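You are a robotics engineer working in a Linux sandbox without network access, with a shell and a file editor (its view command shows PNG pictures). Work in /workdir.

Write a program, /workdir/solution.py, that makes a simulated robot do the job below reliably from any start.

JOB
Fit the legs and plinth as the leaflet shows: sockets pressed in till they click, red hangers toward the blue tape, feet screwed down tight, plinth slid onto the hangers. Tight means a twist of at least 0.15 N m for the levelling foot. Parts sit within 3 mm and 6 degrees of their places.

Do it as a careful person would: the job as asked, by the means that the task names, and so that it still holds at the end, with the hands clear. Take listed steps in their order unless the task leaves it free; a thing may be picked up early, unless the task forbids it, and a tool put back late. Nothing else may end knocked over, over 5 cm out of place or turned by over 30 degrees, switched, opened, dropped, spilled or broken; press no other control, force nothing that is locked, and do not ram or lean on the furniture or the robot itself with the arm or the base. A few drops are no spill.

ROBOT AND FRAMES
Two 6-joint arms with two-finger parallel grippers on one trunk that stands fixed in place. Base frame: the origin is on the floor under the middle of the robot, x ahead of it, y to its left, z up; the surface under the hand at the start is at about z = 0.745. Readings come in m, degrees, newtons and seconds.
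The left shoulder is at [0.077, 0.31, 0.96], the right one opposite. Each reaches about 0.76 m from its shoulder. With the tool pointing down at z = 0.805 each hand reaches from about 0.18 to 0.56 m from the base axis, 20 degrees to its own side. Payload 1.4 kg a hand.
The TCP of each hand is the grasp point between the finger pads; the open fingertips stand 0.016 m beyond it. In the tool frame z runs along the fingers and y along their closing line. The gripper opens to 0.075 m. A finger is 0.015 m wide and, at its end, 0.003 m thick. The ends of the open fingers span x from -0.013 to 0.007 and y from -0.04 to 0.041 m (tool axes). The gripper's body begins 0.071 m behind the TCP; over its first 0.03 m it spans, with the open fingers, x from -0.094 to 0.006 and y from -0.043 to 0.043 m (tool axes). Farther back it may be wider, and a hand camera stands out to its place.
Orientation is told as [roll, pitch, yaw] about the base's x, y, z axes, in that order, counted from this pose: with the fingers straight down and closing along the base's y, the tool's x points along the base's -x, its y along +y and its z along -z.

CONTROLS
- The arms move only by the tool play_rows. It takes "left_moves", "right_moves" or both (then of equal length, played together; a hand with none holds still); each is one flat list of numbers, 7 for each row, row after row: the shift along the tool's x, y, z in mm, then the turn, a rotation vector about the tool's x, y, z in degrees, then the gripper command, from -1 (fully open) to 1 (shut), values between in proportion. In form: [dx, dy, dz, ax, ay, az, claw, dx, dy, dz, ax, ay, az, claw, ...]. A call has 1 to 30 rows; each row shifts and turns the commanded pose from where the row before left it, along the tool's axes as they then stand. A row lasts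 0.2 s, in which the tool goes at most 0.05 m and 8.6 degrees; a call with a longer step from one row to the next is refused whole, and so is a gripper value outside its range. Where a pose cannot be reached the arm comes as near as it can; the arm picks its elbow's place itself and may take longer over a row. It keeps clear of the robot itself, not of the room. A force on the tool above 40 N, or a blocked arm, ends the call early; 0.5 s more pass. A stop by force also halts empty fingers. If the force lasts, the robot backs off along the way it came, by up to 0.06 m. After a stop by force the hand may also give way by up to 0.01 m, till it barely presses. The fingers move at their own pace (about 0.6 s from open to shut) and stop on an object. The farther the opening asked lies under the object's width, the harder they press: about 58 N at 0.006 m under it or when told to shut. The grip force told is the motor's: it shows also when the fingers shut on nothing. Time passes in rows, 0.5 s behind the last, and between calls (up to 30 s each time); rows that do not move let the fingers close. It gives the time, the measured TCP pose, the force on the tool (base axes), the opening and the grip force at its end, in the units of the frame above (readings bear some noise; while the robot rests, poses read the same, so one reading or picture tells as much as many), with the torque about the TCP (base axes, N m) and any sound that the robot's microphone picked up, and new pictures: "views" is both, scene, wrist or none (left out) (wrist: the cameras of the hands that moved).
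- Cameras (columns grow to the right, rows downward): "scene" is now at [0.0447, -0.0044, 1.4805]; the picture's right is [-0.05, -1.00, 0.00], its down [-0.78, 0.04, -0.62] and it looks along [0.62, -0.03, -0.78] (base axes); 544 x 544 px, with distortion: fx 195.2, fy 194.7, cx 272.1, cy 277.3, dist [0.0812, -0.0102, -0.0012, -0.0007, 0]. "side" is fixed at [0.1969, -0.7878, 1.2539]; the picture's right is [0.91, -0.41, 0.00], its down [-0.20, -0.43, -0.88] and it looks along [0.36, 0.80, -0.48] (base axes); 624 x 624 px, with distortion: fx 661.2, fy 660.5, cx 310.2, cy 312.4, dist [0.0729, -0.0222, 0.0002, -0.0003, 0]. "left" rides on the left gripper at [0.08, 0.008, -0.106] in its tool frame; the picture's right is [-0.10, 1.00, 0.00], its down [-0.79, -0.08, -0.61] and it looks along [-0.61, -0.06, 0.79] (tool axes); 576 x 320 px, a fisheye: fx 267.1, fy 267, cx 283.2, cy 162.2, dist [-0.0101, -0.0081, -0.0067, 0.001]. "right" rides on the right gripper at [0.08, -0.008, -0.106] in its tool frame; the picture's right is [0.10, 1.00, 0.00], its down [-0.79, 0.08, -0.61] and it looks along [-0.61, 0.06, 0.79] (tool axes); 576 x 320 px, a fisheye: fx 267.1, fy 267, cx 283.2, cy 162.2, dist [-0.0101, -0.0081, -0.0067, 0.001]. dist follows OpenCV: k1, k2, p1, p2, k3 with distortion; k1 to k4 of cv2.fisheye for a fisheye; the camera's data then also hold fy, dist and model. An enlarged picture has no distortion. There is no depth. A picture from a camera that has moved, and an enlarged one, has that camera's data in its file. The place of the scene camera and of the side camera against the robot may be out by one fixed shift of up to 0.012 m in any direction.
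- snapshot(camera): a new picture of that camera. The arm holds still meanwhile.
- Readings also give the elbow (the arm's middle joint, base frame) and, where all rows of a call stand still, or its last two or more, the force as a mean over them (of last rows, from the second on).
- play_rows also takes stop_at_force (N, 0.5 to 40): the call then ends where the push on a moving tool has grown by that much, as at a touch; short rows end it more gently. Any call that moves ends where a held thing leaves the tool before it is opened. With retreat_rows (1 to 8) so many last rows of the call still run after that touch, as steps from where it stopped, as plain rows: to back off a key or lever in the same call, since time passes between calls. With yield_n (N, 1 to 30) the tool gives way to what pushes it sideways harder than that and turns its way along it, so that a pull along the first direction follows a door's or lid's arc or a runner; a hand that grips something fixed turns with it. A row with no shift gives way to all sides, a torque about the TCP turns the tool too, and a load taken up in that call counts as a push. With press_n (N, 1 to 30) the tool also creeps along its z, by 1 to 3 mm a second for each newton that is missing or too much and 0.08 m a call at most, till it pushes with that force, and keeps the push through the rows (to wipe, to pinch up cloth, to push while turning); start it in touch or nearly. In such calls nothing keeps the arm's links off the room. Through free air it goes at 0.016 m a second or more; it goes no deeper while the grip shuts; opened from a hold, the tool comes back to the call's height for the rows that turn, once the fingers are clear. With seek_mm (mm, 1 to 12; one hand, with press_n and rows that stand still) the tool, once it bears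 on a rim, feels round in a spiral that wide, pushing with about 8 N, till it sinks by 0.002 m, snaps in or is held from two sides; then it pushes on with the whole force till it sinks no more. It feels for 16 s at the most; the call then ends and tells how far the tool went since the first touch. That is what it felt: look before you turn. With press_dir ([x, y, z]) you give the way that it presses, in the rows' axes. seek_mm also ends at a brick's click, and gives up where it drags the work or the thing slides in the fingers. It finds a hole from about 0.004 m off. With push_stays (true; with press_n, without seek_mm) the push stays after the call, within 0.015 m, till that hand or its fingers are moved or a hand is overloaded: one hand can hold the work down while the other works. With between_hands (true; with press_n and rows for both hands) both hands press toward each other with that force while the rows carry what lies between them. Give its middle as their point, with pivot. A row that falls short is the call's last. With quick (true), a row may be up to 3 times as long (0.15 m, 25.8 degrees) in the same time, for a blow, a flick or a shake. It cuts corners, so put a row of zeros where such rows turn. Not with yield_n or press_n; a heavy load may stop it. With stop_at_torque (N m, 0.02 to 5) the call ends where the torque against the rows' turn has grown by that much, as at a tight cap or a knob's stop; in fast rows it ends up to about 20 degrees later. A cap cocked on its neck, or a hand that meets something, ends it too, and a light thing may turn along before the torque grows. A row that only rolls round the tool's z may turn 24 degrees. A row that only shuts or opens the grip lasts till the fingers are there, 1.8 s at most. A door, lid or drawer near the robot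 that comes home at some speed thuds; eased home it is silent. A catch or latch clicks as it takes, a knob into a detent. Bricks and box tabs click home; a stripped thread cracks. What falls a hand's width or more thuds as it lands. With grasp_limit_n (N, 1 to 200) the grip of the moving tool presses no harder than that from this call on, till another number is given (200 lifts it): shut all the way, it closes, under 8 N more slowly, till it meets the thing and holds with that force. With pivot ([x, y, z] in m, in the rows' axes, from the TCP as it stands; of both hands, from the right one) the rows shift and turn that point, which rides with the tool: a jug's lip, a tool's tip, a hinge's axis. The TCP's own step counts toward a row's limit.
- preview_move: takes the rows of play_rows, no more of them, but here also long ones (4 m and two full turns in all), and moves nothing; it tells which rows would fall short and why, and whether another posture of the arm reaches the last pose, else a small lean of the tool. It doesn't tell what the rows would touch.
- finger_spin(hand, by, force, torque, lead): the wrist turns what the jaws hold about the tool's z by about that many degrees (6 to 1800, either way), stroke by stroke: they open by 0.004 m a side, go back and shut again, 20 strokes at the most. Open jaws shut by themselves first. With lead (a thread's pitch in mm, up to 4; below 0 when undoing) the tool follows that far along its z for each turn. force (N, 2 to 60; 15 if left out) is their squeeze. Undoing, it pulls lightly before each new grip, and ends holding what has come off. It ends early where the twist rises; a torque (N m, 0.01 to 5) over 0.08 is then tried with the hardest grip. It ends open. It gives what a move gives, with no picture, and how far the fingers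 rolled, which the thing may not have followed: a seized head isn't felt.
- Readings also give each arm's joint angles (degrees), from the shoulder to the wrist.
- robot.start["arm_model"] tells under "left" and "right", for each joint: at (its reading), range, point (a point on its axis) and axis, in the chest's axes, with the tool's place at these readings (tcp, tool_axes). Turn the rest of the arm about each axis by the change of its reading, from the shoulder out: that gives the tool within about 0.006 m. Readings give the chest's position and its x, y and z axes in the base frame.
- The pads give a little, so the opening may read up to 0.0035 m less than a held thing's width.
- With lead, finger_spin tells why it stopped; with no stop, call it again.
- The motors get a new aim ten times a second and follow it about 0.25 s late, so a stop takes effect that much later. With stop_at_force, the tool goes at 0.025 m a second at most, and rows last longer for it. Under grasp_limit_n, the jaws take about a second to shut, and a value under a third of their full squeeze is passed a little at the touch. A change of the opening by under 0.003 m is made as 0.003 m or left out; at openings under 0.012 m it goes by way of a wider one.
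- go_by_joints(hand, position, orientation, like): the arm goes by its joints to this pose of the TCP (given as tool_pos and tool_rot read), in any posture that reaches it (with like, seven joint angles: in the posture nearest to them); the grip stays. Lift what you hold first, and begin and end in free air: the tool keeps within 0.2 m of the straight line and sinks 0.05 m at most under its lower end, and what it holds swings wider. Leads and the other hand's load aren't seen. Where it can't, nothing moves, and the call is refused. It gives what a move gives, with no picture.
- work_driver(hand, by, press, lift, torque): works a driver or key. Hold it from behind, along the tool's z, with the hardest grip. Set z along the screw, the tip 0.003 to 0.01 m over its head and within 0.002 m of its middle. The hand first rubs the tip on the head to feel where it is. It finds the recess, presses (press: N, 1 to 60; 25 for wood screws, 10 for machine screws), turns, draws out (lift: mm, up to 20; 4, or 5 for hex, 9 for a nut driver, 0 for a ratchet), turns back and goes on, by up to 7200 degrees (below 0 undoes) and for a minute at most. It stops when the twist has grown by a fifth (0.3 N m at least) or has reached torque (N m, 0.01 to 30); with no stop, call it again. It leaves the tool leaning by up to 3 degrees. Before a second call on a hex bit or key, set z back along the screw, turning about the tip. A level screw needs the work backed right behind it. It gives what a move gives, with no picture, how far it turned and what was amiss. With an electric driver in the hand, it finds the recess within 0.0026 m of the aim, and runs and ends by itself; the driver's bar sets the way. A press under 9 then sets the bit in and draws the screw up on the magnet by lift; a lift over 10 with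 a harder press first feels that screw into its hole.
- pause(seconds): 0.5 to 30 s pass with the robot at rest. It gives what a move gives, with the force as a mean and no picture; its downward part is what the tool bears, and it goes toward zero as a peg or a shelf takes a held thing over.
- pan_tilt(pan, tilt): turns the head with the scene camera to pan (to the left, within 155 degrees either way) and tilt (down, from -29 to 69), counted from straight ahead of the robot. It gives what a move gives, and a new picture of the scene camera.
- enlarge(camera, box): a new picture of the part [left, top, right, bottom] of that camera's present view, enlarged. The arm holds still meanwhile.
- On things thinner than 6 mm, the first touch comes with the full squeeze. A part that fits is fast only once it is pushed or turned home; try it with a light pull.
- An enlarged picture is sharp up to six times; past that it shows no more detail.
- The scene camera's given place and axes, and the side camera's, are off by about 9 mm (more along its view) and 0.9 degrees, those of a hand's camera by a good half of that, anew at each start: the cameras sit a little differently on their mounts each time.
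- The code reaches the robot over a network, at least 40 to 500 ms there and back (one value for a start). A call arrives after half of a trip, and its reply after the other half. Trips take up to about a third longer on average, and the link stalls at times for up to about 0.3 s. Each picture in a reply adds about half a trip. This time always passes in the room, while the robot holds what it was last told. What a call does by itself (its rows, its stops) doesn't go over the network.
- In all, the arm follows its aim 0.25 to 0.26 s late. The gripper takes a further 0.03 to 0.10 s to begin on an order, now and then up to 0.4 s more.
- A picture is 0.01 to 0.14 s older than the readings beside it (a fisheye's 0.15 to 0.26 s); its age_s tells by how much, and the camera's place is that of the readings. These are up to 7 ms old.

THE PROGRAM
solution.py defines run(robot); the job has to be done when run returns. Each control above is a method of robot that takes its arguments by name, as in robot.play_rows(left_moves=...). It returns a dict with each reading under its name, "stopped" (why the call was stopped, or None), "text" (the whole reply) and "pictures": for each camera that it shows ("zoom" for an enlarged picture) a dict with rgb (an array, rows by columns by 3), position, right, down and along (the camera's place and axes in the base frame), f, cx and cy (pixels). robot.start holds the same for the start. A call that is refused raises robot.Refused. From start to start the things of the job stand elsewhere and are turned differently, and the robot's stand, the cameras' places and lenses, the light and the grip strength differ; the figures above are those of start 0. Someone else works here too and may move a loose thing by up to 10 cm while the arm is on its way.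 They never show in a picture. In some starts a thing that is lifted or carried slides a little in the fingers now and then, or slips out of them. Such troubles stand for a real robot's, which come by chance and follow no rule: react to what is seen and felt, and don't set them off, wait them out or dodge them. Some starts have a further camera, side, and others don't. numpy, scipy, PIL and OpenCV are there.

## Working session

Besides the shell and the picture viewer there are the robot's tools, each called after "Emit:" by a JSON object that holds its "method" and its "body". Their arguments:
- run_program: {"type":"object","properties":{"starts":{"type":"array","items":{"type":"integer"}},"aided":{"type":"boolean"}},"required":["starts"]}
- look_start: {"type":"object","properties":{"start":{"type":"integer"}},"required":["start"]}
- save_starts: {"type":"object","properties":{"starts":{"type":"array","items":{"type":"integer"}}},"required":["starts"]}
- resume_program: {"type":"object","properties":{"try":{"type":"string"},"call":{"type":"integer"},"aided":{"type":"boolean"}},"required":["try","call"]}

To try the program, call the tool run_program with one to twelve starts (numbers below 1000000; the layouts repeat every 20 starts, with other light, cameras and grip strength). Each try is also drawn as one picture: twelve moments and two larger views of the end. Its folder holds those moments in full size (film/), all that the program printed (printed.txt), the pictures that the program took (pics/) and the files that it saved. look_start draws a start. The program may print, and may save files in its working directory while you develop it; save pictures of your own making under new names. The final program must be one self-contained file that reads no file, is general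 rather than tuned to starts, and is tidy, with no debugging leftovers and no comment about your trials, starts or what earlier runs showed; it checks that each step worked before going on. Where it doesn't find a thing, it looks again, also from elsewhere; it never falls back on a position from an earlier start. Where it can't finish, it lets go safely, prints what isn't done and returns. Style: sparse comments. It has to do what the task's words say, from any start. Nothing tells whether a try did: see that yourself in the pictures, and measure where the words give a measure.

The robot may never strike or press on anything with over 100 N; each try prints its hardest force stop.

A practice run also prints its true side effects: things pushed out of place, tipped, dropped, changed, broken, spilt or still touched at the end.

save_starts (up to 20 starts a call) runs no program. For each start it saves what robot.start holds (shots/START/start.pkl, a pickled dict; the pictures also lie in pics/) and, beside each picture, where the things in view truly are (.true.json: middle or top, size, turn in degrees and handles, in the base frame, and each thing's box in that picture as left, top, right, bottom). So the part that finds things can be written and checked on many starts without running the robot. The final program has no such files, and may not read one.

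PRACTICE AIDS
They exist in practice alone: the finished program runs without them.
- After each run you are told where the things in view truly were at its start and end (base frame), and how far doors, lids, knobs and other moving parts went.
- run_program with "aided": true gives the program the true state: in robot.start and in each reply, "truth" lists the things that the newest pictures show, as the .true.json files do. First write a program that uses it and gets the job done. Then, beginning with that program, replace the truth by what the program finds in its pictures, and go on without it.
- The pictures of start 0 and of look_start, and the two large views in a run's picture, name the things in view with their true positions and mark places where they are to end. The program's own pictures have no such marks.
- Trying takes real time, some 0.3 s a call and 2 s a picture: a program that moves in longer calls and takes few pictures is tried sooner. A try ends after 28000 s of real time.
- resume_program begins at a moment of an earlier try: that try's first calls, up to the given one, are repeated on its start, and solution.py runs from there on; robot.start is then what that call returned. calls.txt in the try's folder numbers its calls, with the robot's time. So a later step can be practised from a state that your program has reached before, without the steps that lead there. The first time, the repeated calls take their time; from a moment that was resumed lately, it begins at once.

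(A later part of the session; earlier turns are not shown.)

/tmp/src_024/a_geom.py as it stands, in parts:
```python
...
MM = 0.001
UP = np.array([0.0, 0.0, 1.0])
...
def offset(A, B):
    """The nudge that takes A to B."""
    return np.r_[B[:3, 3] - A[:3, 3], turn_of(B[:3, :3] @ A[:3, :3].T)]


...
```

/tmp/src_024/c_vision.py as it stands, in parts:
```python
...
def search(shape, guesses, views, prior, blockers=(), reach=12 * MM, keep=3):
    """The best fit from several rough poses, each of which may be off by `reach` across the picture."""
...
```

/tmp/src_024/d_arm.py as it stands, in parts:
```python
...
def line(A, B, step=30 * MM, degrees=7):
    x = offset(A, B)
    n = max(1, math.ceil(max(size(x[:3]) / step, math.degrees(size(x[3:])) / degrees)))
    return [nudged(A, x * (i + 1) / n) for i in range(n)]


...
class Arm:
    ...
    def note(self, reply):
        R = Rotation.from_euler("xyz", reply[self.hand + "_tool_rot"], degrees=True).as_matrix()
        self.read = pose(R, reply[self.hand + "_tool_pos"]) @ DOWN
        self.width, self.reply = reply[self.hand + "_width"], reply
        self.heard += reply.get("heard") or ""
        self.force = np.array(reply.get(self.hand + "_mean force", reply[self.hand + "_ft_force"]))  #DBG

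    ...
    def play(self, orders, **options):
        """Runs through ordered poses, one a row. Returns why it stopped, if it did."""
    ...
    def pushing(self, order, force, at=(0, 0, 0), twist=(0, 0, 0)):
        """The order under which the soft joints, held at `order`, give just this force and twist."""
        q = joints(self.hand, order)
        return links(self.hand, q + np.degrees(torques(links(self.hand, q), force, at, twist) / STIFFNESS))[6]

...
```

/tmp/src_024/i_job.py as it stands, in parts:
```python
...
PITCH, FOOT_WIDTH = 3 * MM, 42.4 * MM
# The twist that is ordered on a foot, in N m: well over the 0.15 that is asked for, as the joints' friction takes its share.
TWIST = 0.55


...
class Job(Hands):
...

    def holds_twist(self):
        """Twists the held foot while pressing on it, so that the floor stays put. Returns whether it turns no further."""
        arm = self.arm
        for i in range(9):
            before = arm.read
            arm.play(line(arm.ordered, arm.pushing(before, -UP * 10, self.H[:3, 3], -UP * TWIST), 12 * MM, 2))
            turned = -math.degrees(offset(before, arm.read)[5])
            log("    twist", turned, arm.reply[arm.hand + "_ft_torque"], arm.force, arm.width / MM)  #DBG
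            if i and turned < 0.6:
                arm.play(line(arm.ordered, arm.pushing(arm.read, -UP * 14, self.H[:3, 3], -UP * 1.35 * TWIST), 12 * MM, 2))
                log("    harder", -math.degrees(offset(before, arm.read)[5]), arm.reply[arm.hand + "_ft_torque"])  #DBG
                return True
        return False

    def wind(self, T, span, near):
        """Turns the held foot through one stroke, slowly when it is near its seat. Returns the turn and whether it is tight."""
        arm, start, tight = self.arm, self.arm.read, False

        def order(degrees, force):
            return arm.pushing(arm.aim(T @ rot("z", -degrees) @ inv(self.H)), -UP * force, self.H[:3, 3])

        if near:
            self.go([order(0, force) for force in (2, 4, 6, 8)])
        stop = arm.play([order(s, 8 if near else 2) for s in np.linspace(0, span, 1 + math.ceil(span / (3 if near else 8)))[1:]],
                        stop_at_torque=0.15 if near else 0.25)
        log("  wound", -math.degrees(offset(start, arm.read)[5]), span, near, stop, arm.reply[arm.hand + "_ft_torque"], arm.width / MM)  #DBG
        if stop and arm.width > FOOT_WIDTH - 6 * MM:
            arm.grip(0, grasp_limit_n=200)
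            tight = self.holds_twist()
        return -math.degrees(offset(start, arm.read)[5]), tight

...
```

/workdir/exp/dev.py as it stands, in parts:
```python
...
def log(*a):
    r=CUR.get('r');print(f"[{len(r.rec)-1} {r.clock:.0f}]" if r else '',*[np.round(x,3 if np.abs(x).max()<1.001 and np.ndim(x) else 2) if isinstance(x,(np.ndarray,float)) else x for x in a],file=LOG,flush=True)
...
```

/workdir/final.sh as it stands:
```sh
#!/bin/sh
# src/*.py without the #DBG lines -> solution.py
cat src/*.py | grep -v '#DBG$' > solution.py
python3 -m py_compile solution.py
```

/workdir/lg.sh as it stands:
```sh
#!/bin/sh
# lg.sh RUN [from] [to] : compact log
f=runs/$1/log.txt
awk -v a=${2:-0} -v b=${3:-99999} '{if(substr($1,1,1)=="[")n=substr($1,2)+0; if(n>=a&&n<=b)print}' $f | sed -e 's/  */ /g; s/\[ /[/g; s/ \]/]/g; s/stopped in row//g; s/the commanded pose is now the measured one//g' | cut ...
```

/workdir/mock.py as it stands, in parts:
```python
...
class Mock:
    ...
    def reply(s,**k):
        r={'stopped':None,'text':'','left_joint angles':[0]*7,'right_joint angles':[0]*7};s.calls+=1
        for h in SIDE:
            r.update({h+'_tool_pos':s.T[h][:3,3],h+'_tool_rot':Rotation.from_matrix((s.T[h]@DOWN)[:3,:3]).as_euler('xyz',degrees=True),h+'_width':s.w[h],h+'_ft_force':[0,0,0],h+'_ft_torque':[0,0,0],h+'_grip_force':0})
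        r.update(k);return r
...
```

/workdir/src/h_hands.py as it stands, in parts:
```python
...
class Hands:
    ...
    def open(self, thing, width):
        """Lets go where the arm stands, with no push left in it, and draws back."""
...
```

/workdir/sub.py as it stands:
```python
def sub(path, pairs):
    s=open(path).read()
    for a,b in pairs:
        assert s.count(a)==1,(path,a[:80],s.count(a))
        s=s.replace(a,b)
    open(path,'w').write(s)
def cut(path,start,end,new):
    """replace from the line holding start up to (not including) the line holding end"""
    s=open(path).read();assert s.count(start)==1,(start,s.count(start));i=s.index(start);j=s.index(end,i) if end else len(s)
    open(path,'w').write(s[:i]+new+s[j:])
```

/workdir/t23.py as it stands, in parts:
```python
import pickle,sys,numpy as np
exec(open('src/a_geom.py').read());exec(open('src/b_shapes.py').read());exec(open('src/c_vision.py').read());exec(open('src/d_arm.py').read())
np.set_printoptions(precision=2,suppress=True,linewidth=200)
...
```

View /workdir/runs/024_start201/film.png

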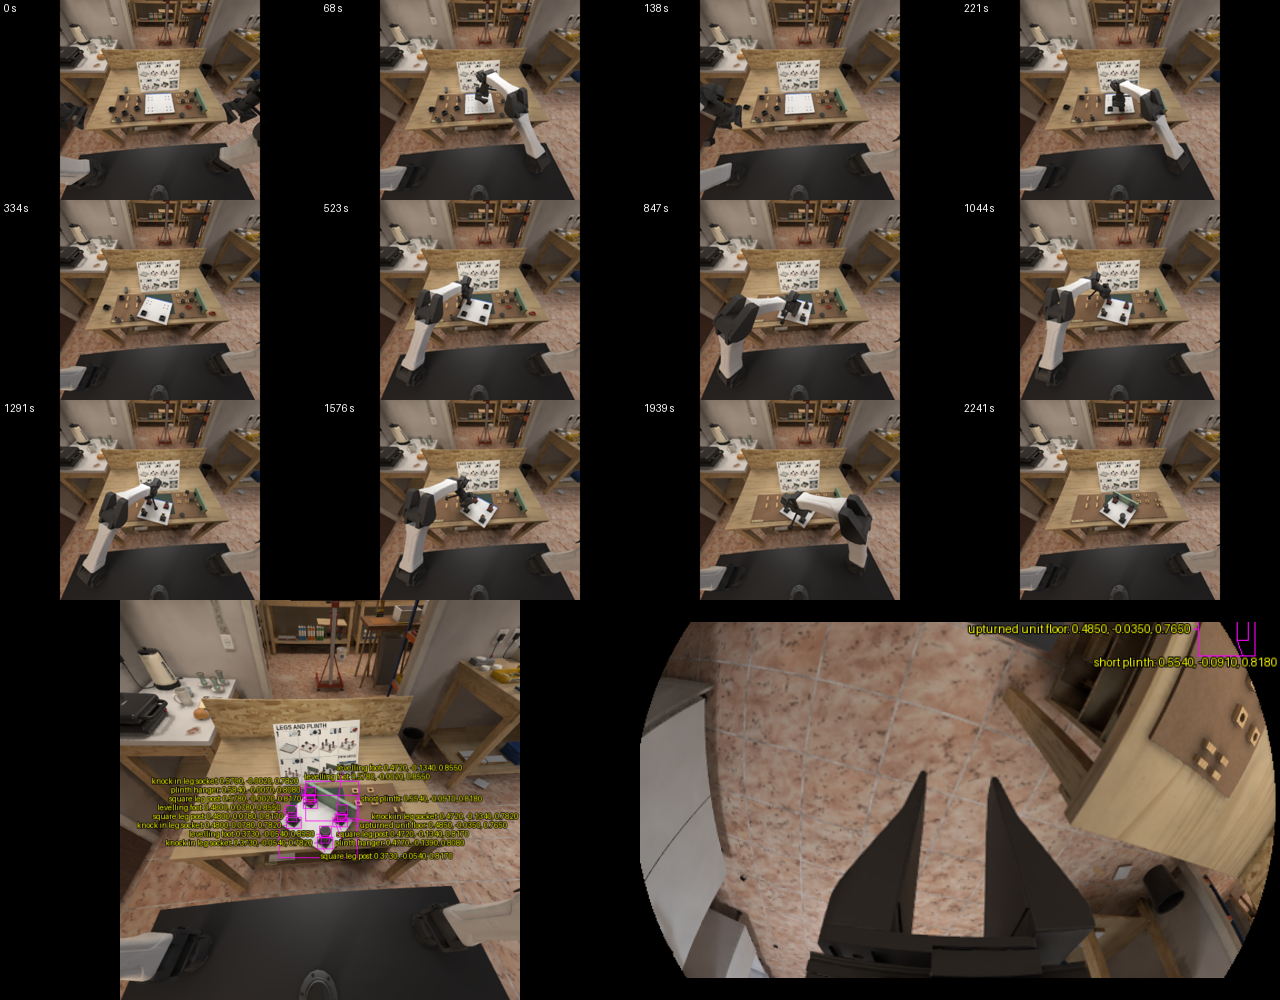

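```bash
cd /workdir; W=150 ./lg.sh 024_start201 668 735 | grep -vE "#[0-9]+ "; echo; W=150 ./lg.sh 024_start205 570 619 | grep -vE "#[0-9]+ "; python3 - <<'EOF'
import re,glob,numpy as np
fr=[];mx=[]
for f in sorted(glob.glob('/workdir/runs/02[04]_*/log.txt')):
    cur=[]
    for l in open(f):
        m=re.search(r'\[(-?[\d.]+), (-?[\d.]+), (-?[\d.]+)\]',l)
        if 'wound' in l and 'None' in l and m: fr.append(float(m.group(3)))
        if 'twist' in l and m: cur.append(float(m.group(3)))
        if 'harder' in l and m: mx.append(max(cur+[float(m.group(3))]));cur=[]
print('free',np.percentile(fr,[1,10,50,90,99]),len(fr));print('max twist',np.sort(mx)[:12],np.median(mx),len(mx))
EOF
```

```text
[668 1193] wound 104.52 105 False None [-0.03, -0.02, 0.08] 43.1
[672 1195] stroke: gap 1.82 [0.18 0.02 2.1] yaw -109.94 [0.48 0.] False False
[679 1217] wound 104.37 105 True None [-0.07, -0.01, 0.08] 42.5
[683 1221] stroke: gap 0.97 [0.28 0.04 1.14] yaw -110.02 [0.48 0.] False False
[691 1242] wound 104.18 105 True None [-0.11, -0.07, 0.06] 42.8
[695 1245] stroke: gap 0.27 [0.15 -0.02 0.38] yaw -109.89 [0.48 0.] False False
[702 1264] ! play_rows None  18 (left hand): the torque grew by the amount asked; 
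[703 1264] wound 49.27 105 True  18 (left hand): the torque grew by the amount asked;  [-0.01, -0.01, 0.02] 42.8
[705 1268] twist 1.85 [-0.13, -0.23, 0.22] [-3. 2. 9.1] 42.8
[706 1269] twist 1.18 [-0.13, -0.08, 0.2] [1.9 -0.9 10.8] 42.8
[707 1270] twist 1.11 [-0.13, -0.1, 0.24] [-0.3 1. 10.] 42.8
[708 1271] twist 1.42 [-0.18, -0.17, 0.29] [-1.6 0.9 9.7] 42.8
[709 1272] twist 0.65 [-0.16, -0.08, 0.22] [-0.2 0.4 9.4] 42.8
[710 1273] twist 0.79 [-0.17, -0.09, 0.24] [1.1 1.1 8.2] 42.8
[711 1274] twist 0.89 [-0.16, -0.06, 0.27] [0.6 -0.2 10.5] 42.8
[712 1274] twist 0.69 [-0.17, -0.04, 0.31] [0.9 0.6 10.6] 42.8
[713 1276] twist 0.69 [-0.25, -0.12, 0.29] [-2.7 1.8 8.8] 42.8
[717 1279] stroke: gap -0.13 [0.06 0. 0.04] yaw -109.86 [0.48 0.] False False
[723 1290] ! play_rows None  3 (left hand): the torque grew by the amount asked; 
[724 1291] wound 2.82 105 True  3 (left hand): the torque grew by the amount asked;  [0.0, 0.04, 0.02] 43.1
[726 1294] twist 1.73 [0.05, -0.13, 0.08] [3.1 -1.4 8.1] 43.1
[727 1296] twist 0.84 [0.01, -0.23, 0.28] [-5. 2.9 8.8] 43.1
[728 1296] twist 0.79 [-0.02, -0.17, 0.37] [3.9 -2.7 9.7] 43.1
[729 1297] twist 0.49 [-0.04, -0.16, 0.36] [0.1 -0.4 10.5] 43.1
[730 1299] harder 1.92 [-0.03, -0.29, 0.36]
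[734 1303] stroke: gap -0.2 [0.08 -0.1 -0.33] yaw -109.75 [0.48 0.] True False

[572 961] wound 119.96 120 False None [-0.09, -0.06, 0.09] 42.6
[576 963] stroke: gap 2.36 [-0.33 0.05 2.38] yaw -88.21 [0.44 0.14] False False
[581 977] wound 119.73 120 False None [-0.11, -0.06, 0.1] 42.8
[585 979] stroke: gap 1.38 [-0.3 0.04 1.47] yaw -88.22 [0.44 0.14] False False
[592 1000] wound 119.08 120 True None [-0.06, 0.02, 0.2] 43.0
[596 1003] stroke: gap 0.41 [-0.26 0.03 0.41] yaw -88.15 [0.44 0.14] False False
[602 1014] ! play_rows None  3 (left hand): the torque grew by the amount asked; 
[603 1015] wound 4.9 120 True  3 (left hand): the torque grew by the amount asked;  [0.04, 0.03, 0.04] 43.0
[605 1018] twist 1.9 [0.03, -0.06, 0.2] [-1.7 0.6 8.1] 43.0
[606 1019] twist 1.4 [-0.01, -0.07, 0.25] [-1. 0.8 9.7] 43.0
[607 1020] twist 1.35 [-0.03, -0.07, 0.26] [2.7 -1.1 10.1] 43.0
[608 1020] twist 1.0 [0.01, -0.13, 0.3] [2.8 -0.9 9.8] 43.0
[609 1021] twist 1.0 [-0.06, -0.14, 0.28] [0.4 -0.8 10.8] 43.0
[610 1022] twist 0.9 [-0.07, -0.11, 0.28] [1.1 0.6 10.3] 43.0
[611 1023] twist 1.1 [-0.11, -0.11, 0.36] [0.2 0.6 10.4] 43.0
[612 1024] twist 0.9 [-0.09, -0.12, 0.32] [3. -1.7 10.4] 43.0
[613 1024] twist 0.5 [-0.11, -0.15, 0.28] [-0.1 0.6 10.] 43.0
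[614 1026] harder 2.21 [-0.15, -0.21, 0.32]
[618 1029] stroke: gap 0.27 [-0.05 0.16 0.02] yaw -87.9 [0.44 0.14] True False
free [0.   0.04 0.07 0.1  0.13] 680
max twist [0.35 0.36 0.37 0.38 0.44 0.45 0.48 0.49 0.54 0.56 0.57 0.57] 0.67 75
```

```bash
cd /workdir; cat > /tmp/p5.py <<'EOF'
from sub import *
cut('src/i_job.py','    def holds_twist(self):','    def wind(','''    def holds_twist(self):
        """Twists the held foot while pressing on it, so that the floor stays put. Returns whether it stands fast under the twist."""
        arm, stood, most = self.arm, 0, 0.0
        for i in range(14):
            before, more = arm.read, 1.35 if stood else 1
            arm.play(line(arm.ordered, arm.pushing(before, -UP * 10 * more, self.H[:3, 3], -UP * TWIST * more), 12 * MM, 2))
            turned, most = -math.degrees(offset(before, arm.read)[5]), max(most, arm.twist)
            log("    harder" if stood else "    twist", turned, arm.reply[arm.hand + "_ft_torque"], arm.force, arm.width / MM)  #DBG
            if stood and (most > 3 * TIGHT or stood > 3) or not stood and i > 8:
                break
            stood += bool(stood or i and turned < 0.6)
        return stood > 0 and most > 2 * TIGHT

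''')
sub('src/i_job.py',[('''# The twist that is ordered on a foot, in N m: well over the 0.15 that is asked for, as the joints' friction takes its share.
TWIST = 0.55
''','''# The twist that makes a foot tight, and that which is ordered (N m). The joints' friction takes a share of what is ordered and read.
TIGHT, TWIST = 0.15, 0.55
''')])
sub('src/d_arm.py',[('''        self.width, self.reply = reply[self.hand + "_width"], reply
''','''        self.width, self.twist, self.reply = reply[self.hand + "_width"], reply[self.hand + "_ft_torque"][2], reply
''')])
EOF
python3 /tmp/p5.py; ./build.sh exp/dev.py exp/e12.py; grep -n "ft_torque" mock.py; python3 - <<'EOF'
import re,glob,collections,numpy as np
S=collections.defaultdict(list)
for f in sorted(glob.glob('/workdir/runs/024_*/log.txt')):
    for l in open(f):
        m=re.search(r'#(\d+) ([a-z ]+?)(?: ([\d.]+))? ([\d.]+)/(\d+)',l)
        if m: S[m.group(2)].append((float(m.group(4)),int(m.group(5)),f[-11:-8],int(m.group(1))))
for k,v in S.items(): v.sort();print(k,len(v),v[:5])
EOF
grep -h "still" runs/024_*/log.txt | awk '{print $5,$4,$6}' | sort -n | head -8 | tr '\n' ';'; echo; grep -h "inspect" runs/024_*/log.txt | grep -v socket | sed 's/  */ /g' | awk '{for(i=1;i<=NF;i++) if($i=="lean" && $(i+1)>3) print}' | head
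```

```text
21:            r.update({h+'_tool_pos':s.T[h][:3,3],h+'_tool_rot':Rotation.from_matrix((s.T[h]@DOWN)[:3,:3]).as_euler('xyz',degrees=True),h+'_width':s.w[h],h+'_ft_force':[0,0,0],h+'_ft_torque':[0,0,0],h+'_grip_force':0})
fingers 20 [(0.95, 122, '214', 7), (0.98, 121, '204', 7), (0.98, 121, '207', 7), (0.98, 122, '201', 7), (0.98, 124, '218', 7)]
calibrate 80 [(0.8, 366, '207', 4), (0.81, 324, '207', 6), (0.82, 388, '207', 5), (0.88, 381, '207', 3), (0.89, 308, '205', 9)]
locate socket 56 [(0.57, 122, '204', 23), (0.64, 226, '201', 13), (0.87, 212, '207', 46), (0.87, 236, '207', 31), (0.88, 235, '202', 36)]
in hand 467 [(0.79, 69, '215', 232), (0.84, 120, '207', 63), (0.85, 171, '207', 90), (0.86, 191, '209', 93), (0.86, 198, '205', 58)]
floor 1035 [(0.53, 118, '207', 35), (0.65, 774, '204', 146), (0.68, 1410, '205', 244), (0.68, 2485, '204', 182), (0.69, 702, '202', 138)]
fitted socket 47 [(0.83, 158, '205', 52), (0.88, 215, '202', 79), (0.89, 233, '218', 68), (0.92, 236, '207', 44), (0.93, 235, '202', 19)]
locate hanger 37 [(0.92, 220, '215', 77), (0.95, 200, '202', 112), (0.95, 217, '207', 85), (0.96, 204, '205', 102), (0.97, 158, '202', 120)]
locate post 59 [(0.88, 130, '201', 79), (0.89, 198, '202', 103), (0.93, 158, '202', 80), (0.93, 198, '215', 56), (0.93, 198, '217', 72)]
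fitted post 100 [(0.88, 70, '205', 97), (0.9, 128, '201', 109), (0.91, 43, '202', 235), (0.91, 65, '201', 190), (0.91, 125, '204', 179)]
fitted hanger 22 [(0.93, 71, '205', 101), (0.94, 80, '207', 103), (0.97, 70, '202', 119), (0.97, 75, '215', 98), (0.98, 73, '201', 97)]
locate foot 50 [(0.0, 0, '207', 204), (0.91, 104, '214', 33), (0.92, 135, '202', 130), (0.93, 104, '205', 31), (0.94, 132, '205', 206)]
fitted foot 507 [(0.88, 136, '201', 119), (0.89, 128, '201', 176), (0.89, 131, '201', 135), (0.9, 129, '205', 191), (0.91, 129, '205', 187)]
locate plinth 12 [(0.83, 255, '205', 236), (0.89, 196, '202', 264), (0.89, 299, '214', 250), (0.9, 251, '217', 230), (0.93, 263, '215', 225)]
fitted plinth 9 [(0.9, 197, '215', 235), (0.94, 150, '205', 248), (0.94, 245, '214', 262), (0.95, 205, '217', 246), (0.96, 167, '204', 250)]
0.72 hanger 77;0.74 hanger 86;0.78 hanger 93;0.78 hanger 94;0.83 hanger 71;0.83 hanger 95;0.84 hanger 64;0.85 hanger 113;
[525 940] inspect hanger [ 0. -0.18 -0.8 ] lean 3.74 felt 0.0 False
[539 1050] inspect hanger [ 0.17 0.47 -1.8 ] lean 4.96 felt 0.0 False
[408 678] inspect hanger [ 0. 0.22 -1.49] lean 4.1 felt 0.0 False
[380 658] inspect hanger [-0.03 -0.05 -2.23] lean 3.2 felt 0.0 False
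[431 760] inspect hanger [-0.14 0.13 -1.99] lean 4.63 felt 1.45 False
[395 665] inspect hanger [ 0.06 0.06 -0.93] lean 4.02 felt 0.0 False
```

```bash
cd /workdir; cat > /tmp/p6.py <<'EOF'
from sub import *
cut('src/i_job.py','    def holds_twist(self):','    def wind(','''    def twist(self, more):
        """Twists the held foot while pressing on it, so that the floor stays put. Returns the degrees by which it gives."""
        arm, before = self.arm, self.arm.read
        arm.play(line(arm.ordered, arm.pushing(before, -UP * 10 * more, self.H[:3, 3], -UP * TWIST * more), 12 * MM, 2))
        log("    harder" if more > 1 else "    twist", -math.degrees(offset(before, arm.read)[5]), arm.reply[arm.hand + "_ft_torque"], arm.force, arm.width / MM)  #DBG
        return -math.degrees(offset(before, arm.read)[5])

    def holds_twist(self):
        """Whether the held foot comes to a stand, and then bears well over the twist that makes it tight."""
        self.twist(1)
        if all(self.twist(1) >= 0.6 for _ in range(8)):
            return False
        for _ in range(4):
            self.twist(1.35)
            if self.arm.torque > 3 * TIGHT:
                break
        return self.arm.torque > 2 * TIGHT

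''')
sub('src/d_arm.py',[('self.width, self.twist, self.reply','self.width, self.torque, self.reply')])
sub('mock.py',[("h+'_ft_torque':[0,0,0]","h+'_ft_torque':[0,0,0.6]")])
EOF
python3 /tmp/p6.py; ./final.sh; python3 /tmp/unused.py; awk 'length>132' solution.py; ./build.sh exp/dev.py exp/e12.py; (timeout 560 python3 mock.py 7 10 13 8 3 2>&1 | tail -5 > /tmp/o1) & (timeout 560 python3 mock.py 14 16 19 11 12 2>&1 | tail -5 > /tmp/o2); wait; cat /tmp/o1 /tmp/o2 | cut -c1-260
```

```text
attrs never read set()
globals once []
undefined set()
# The twist that makes a foot tight, and that which is ordered (N m). The joints' friction takes a share of what is ordered and read.
7 35s sim 1380 calls 835 pics 234 done 15: Lso1 Lso1 Lso1 Lso~8 Lso1 Lpo1 Lpo0 Lpo0 Lpo~34 Lpo0 Rha~12 Lha3 Lha10 Rfo5 Lfo8 Rfo1 Rfo~24 Lfo3 Lfo6 Rpl~13 Lpl6
10 33s sim 1416 calls 838 pics 241 done 15: Lso0 Lso2 Rha~1 Rfo~1 Rfo~3 DRAG right [-80. -40.   0.   0.   0.   0.] Lso1 Lso12 Lpo~7 Rpo0 Lpo0 Lpo2 Lpo0 Rha2 Rha~10 Lha2 Rfo0 Rfo4 Rfo0 Rfo1 Rpl4
13 27s sim 1344 calls 809 pics 239 done 15: Lso0 Lso1 Lpo~0 DRAG left [-80. -40.   0.   0.   0. -20.] Lso8 Lso~14 Lso1 Lpo1 Lpo4 Lpo0 Lpo0 Rha~11 Lha3 Rha8 Lfo4 Rfo1 Rfo9 Rfo7 Rpl9
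8 31s sim 1442 calls 860 pics 245 done 15: Lso1 Lso4 Lpo~0 Rfo~1 Rfo~2 DRAG right [-80. -40.   0.   0.   0.   0.] Lso2 Lso~9 Rso1 Lpo~8 Rpo0 Lpo1 Lpo4 Lpo2 Rha2 Rha4 Rfo0 Rfo4 Rfo0 Rfo~129 Rfo1 Rpl3
3 26s sim 1324 calls 802 pics 237 done 15: Lso0 Lso1 Rpo~0 Rfo~1 DRAG right [-80. -40.   0.   0.   0.  20.] Lso1 Lso12 Rpo0 Lpo0 Lpo3 Lpo0 Rha8 Rha~19 Rha3 Rfo0 Rfo2 Rfo0 Rfo0 Rpl2
14 38s sim 1476 calls 895 pics 253 done 15: Rso1 Lso~10 Rso1 Rfo~0 Rha~1 Rfo~2 DRAG right [-80. -40.   0.   0.   0.   0.] Lso12 Lso~10 Rso1 Rpo11 Lpo12 Lpo~13 Rpo0 Lpo~17 Rpo0 Rha2 Rha~12 Rha4 Rfo1 Rfo3 Rfo0 Rfo9 Rpl~16 Rpl3
16 38s sim 1420 calls 845 pics 243 done 15: Lso0 Lso0 Lfo~1 Lfo~1 DRAG right [-80. -40.   0.   0.   0.   0.] Lso4 Lso0 Lpo0 Lpo8 Lpo~18 Lpo0 Lpo~28 Rpo~16 Rpo0 Rha9 Rha8 Lfo1 Rfo0 Lfo0 Rfo~21 Lfo3 Rpl1
19 32s sim 1393 calls 835 pics 241 done 15: Lso0 Lso0 Rha~1 Rfo~1 Lfo~3 DRAG right [-80. -40.   0.   0.   0.   0.] Lso0 Lso~136 Lso~128 Rso1 Lpo4 Lpo0 Lpo0 Lpo0 Rha1 Rha10 Rfo0 Lfo1 Rfo0 Rfo1 Rpl1
11 30s sim 1384 calls 834 pics 241 done 15: Lso0 Lso2 Lfo~0 DRAG right [-80. -40.   0.   0.   0.   0.] Lso1 Lso10 Lpo11 Lpo0 Lpo~22 HIT leaflet -2 ['fetch', 'take'] Rpo13 Lpo~34 HIT leaflet -2 ['fetch', 'glide'] HIT leaflet -2 ['put_down', 'travel'] Lpo~16 Lpo
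12 28s sim 1455 calls 865 pics 245 done 15: Lso1 Lso0 Lpo~0 Rpo~0 DRAG right [-80.  40.   0.   0.   0. -10.] Lso2 Lso1 Lpo0 Rpo0 Lpo0 Lpo0 Rha~10 Lha2 Rha~11 Rha3 Rfo~15 Lfo1 Rfo2 Rfo9 Rfo2 Rpl~22 Rpl12
```

```bash
cd /workdir; python3 - <<'EOF'
from sub import *
sub('src/i_job.py',[("# The twist that makes a foot tight, and that which is ordered (N m). The joints' friction takes a share of what is ordered and read.",
"# The twist that makes a foot tight, and the greater one that is ordered, as the joints' friction takes its share (N m).")])
EOF
./final.sh; python3 /tmp/unused.py; cp solution.py /tmp/final_025.py; ./build.sh exp/dev.py exp/e12.py; rm -rf /tmp/src_025; cp -r src /tmp/src_025; grep -n "def holds_twist" -A12 solution.py
```

```text
attrs never read set()
globals once []
undefined set()
2222:    def holds_twist(self):
2223-        """Whether the held foot comes to a stand, and then bears well over the twist that makes it tight."""
2224-        self.twist(1)
2225-        if all(self.twist(1) >= 0.6 for _ in range(8)):
2226-            return False
2227-        for _ in range(4):
2228-            self.twist(1.35)
2229-            if self.arm.torque > 3 * TIGHT:
2230-                break
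2231-        return self.arm.torque > 2 * TIGHT
2232-
2233-    def wind(self, T, span, near):
2234-        """Turns the held foot through one stroke, slowly when it is near its seat. Returns the turn and whether it is tight."""
```

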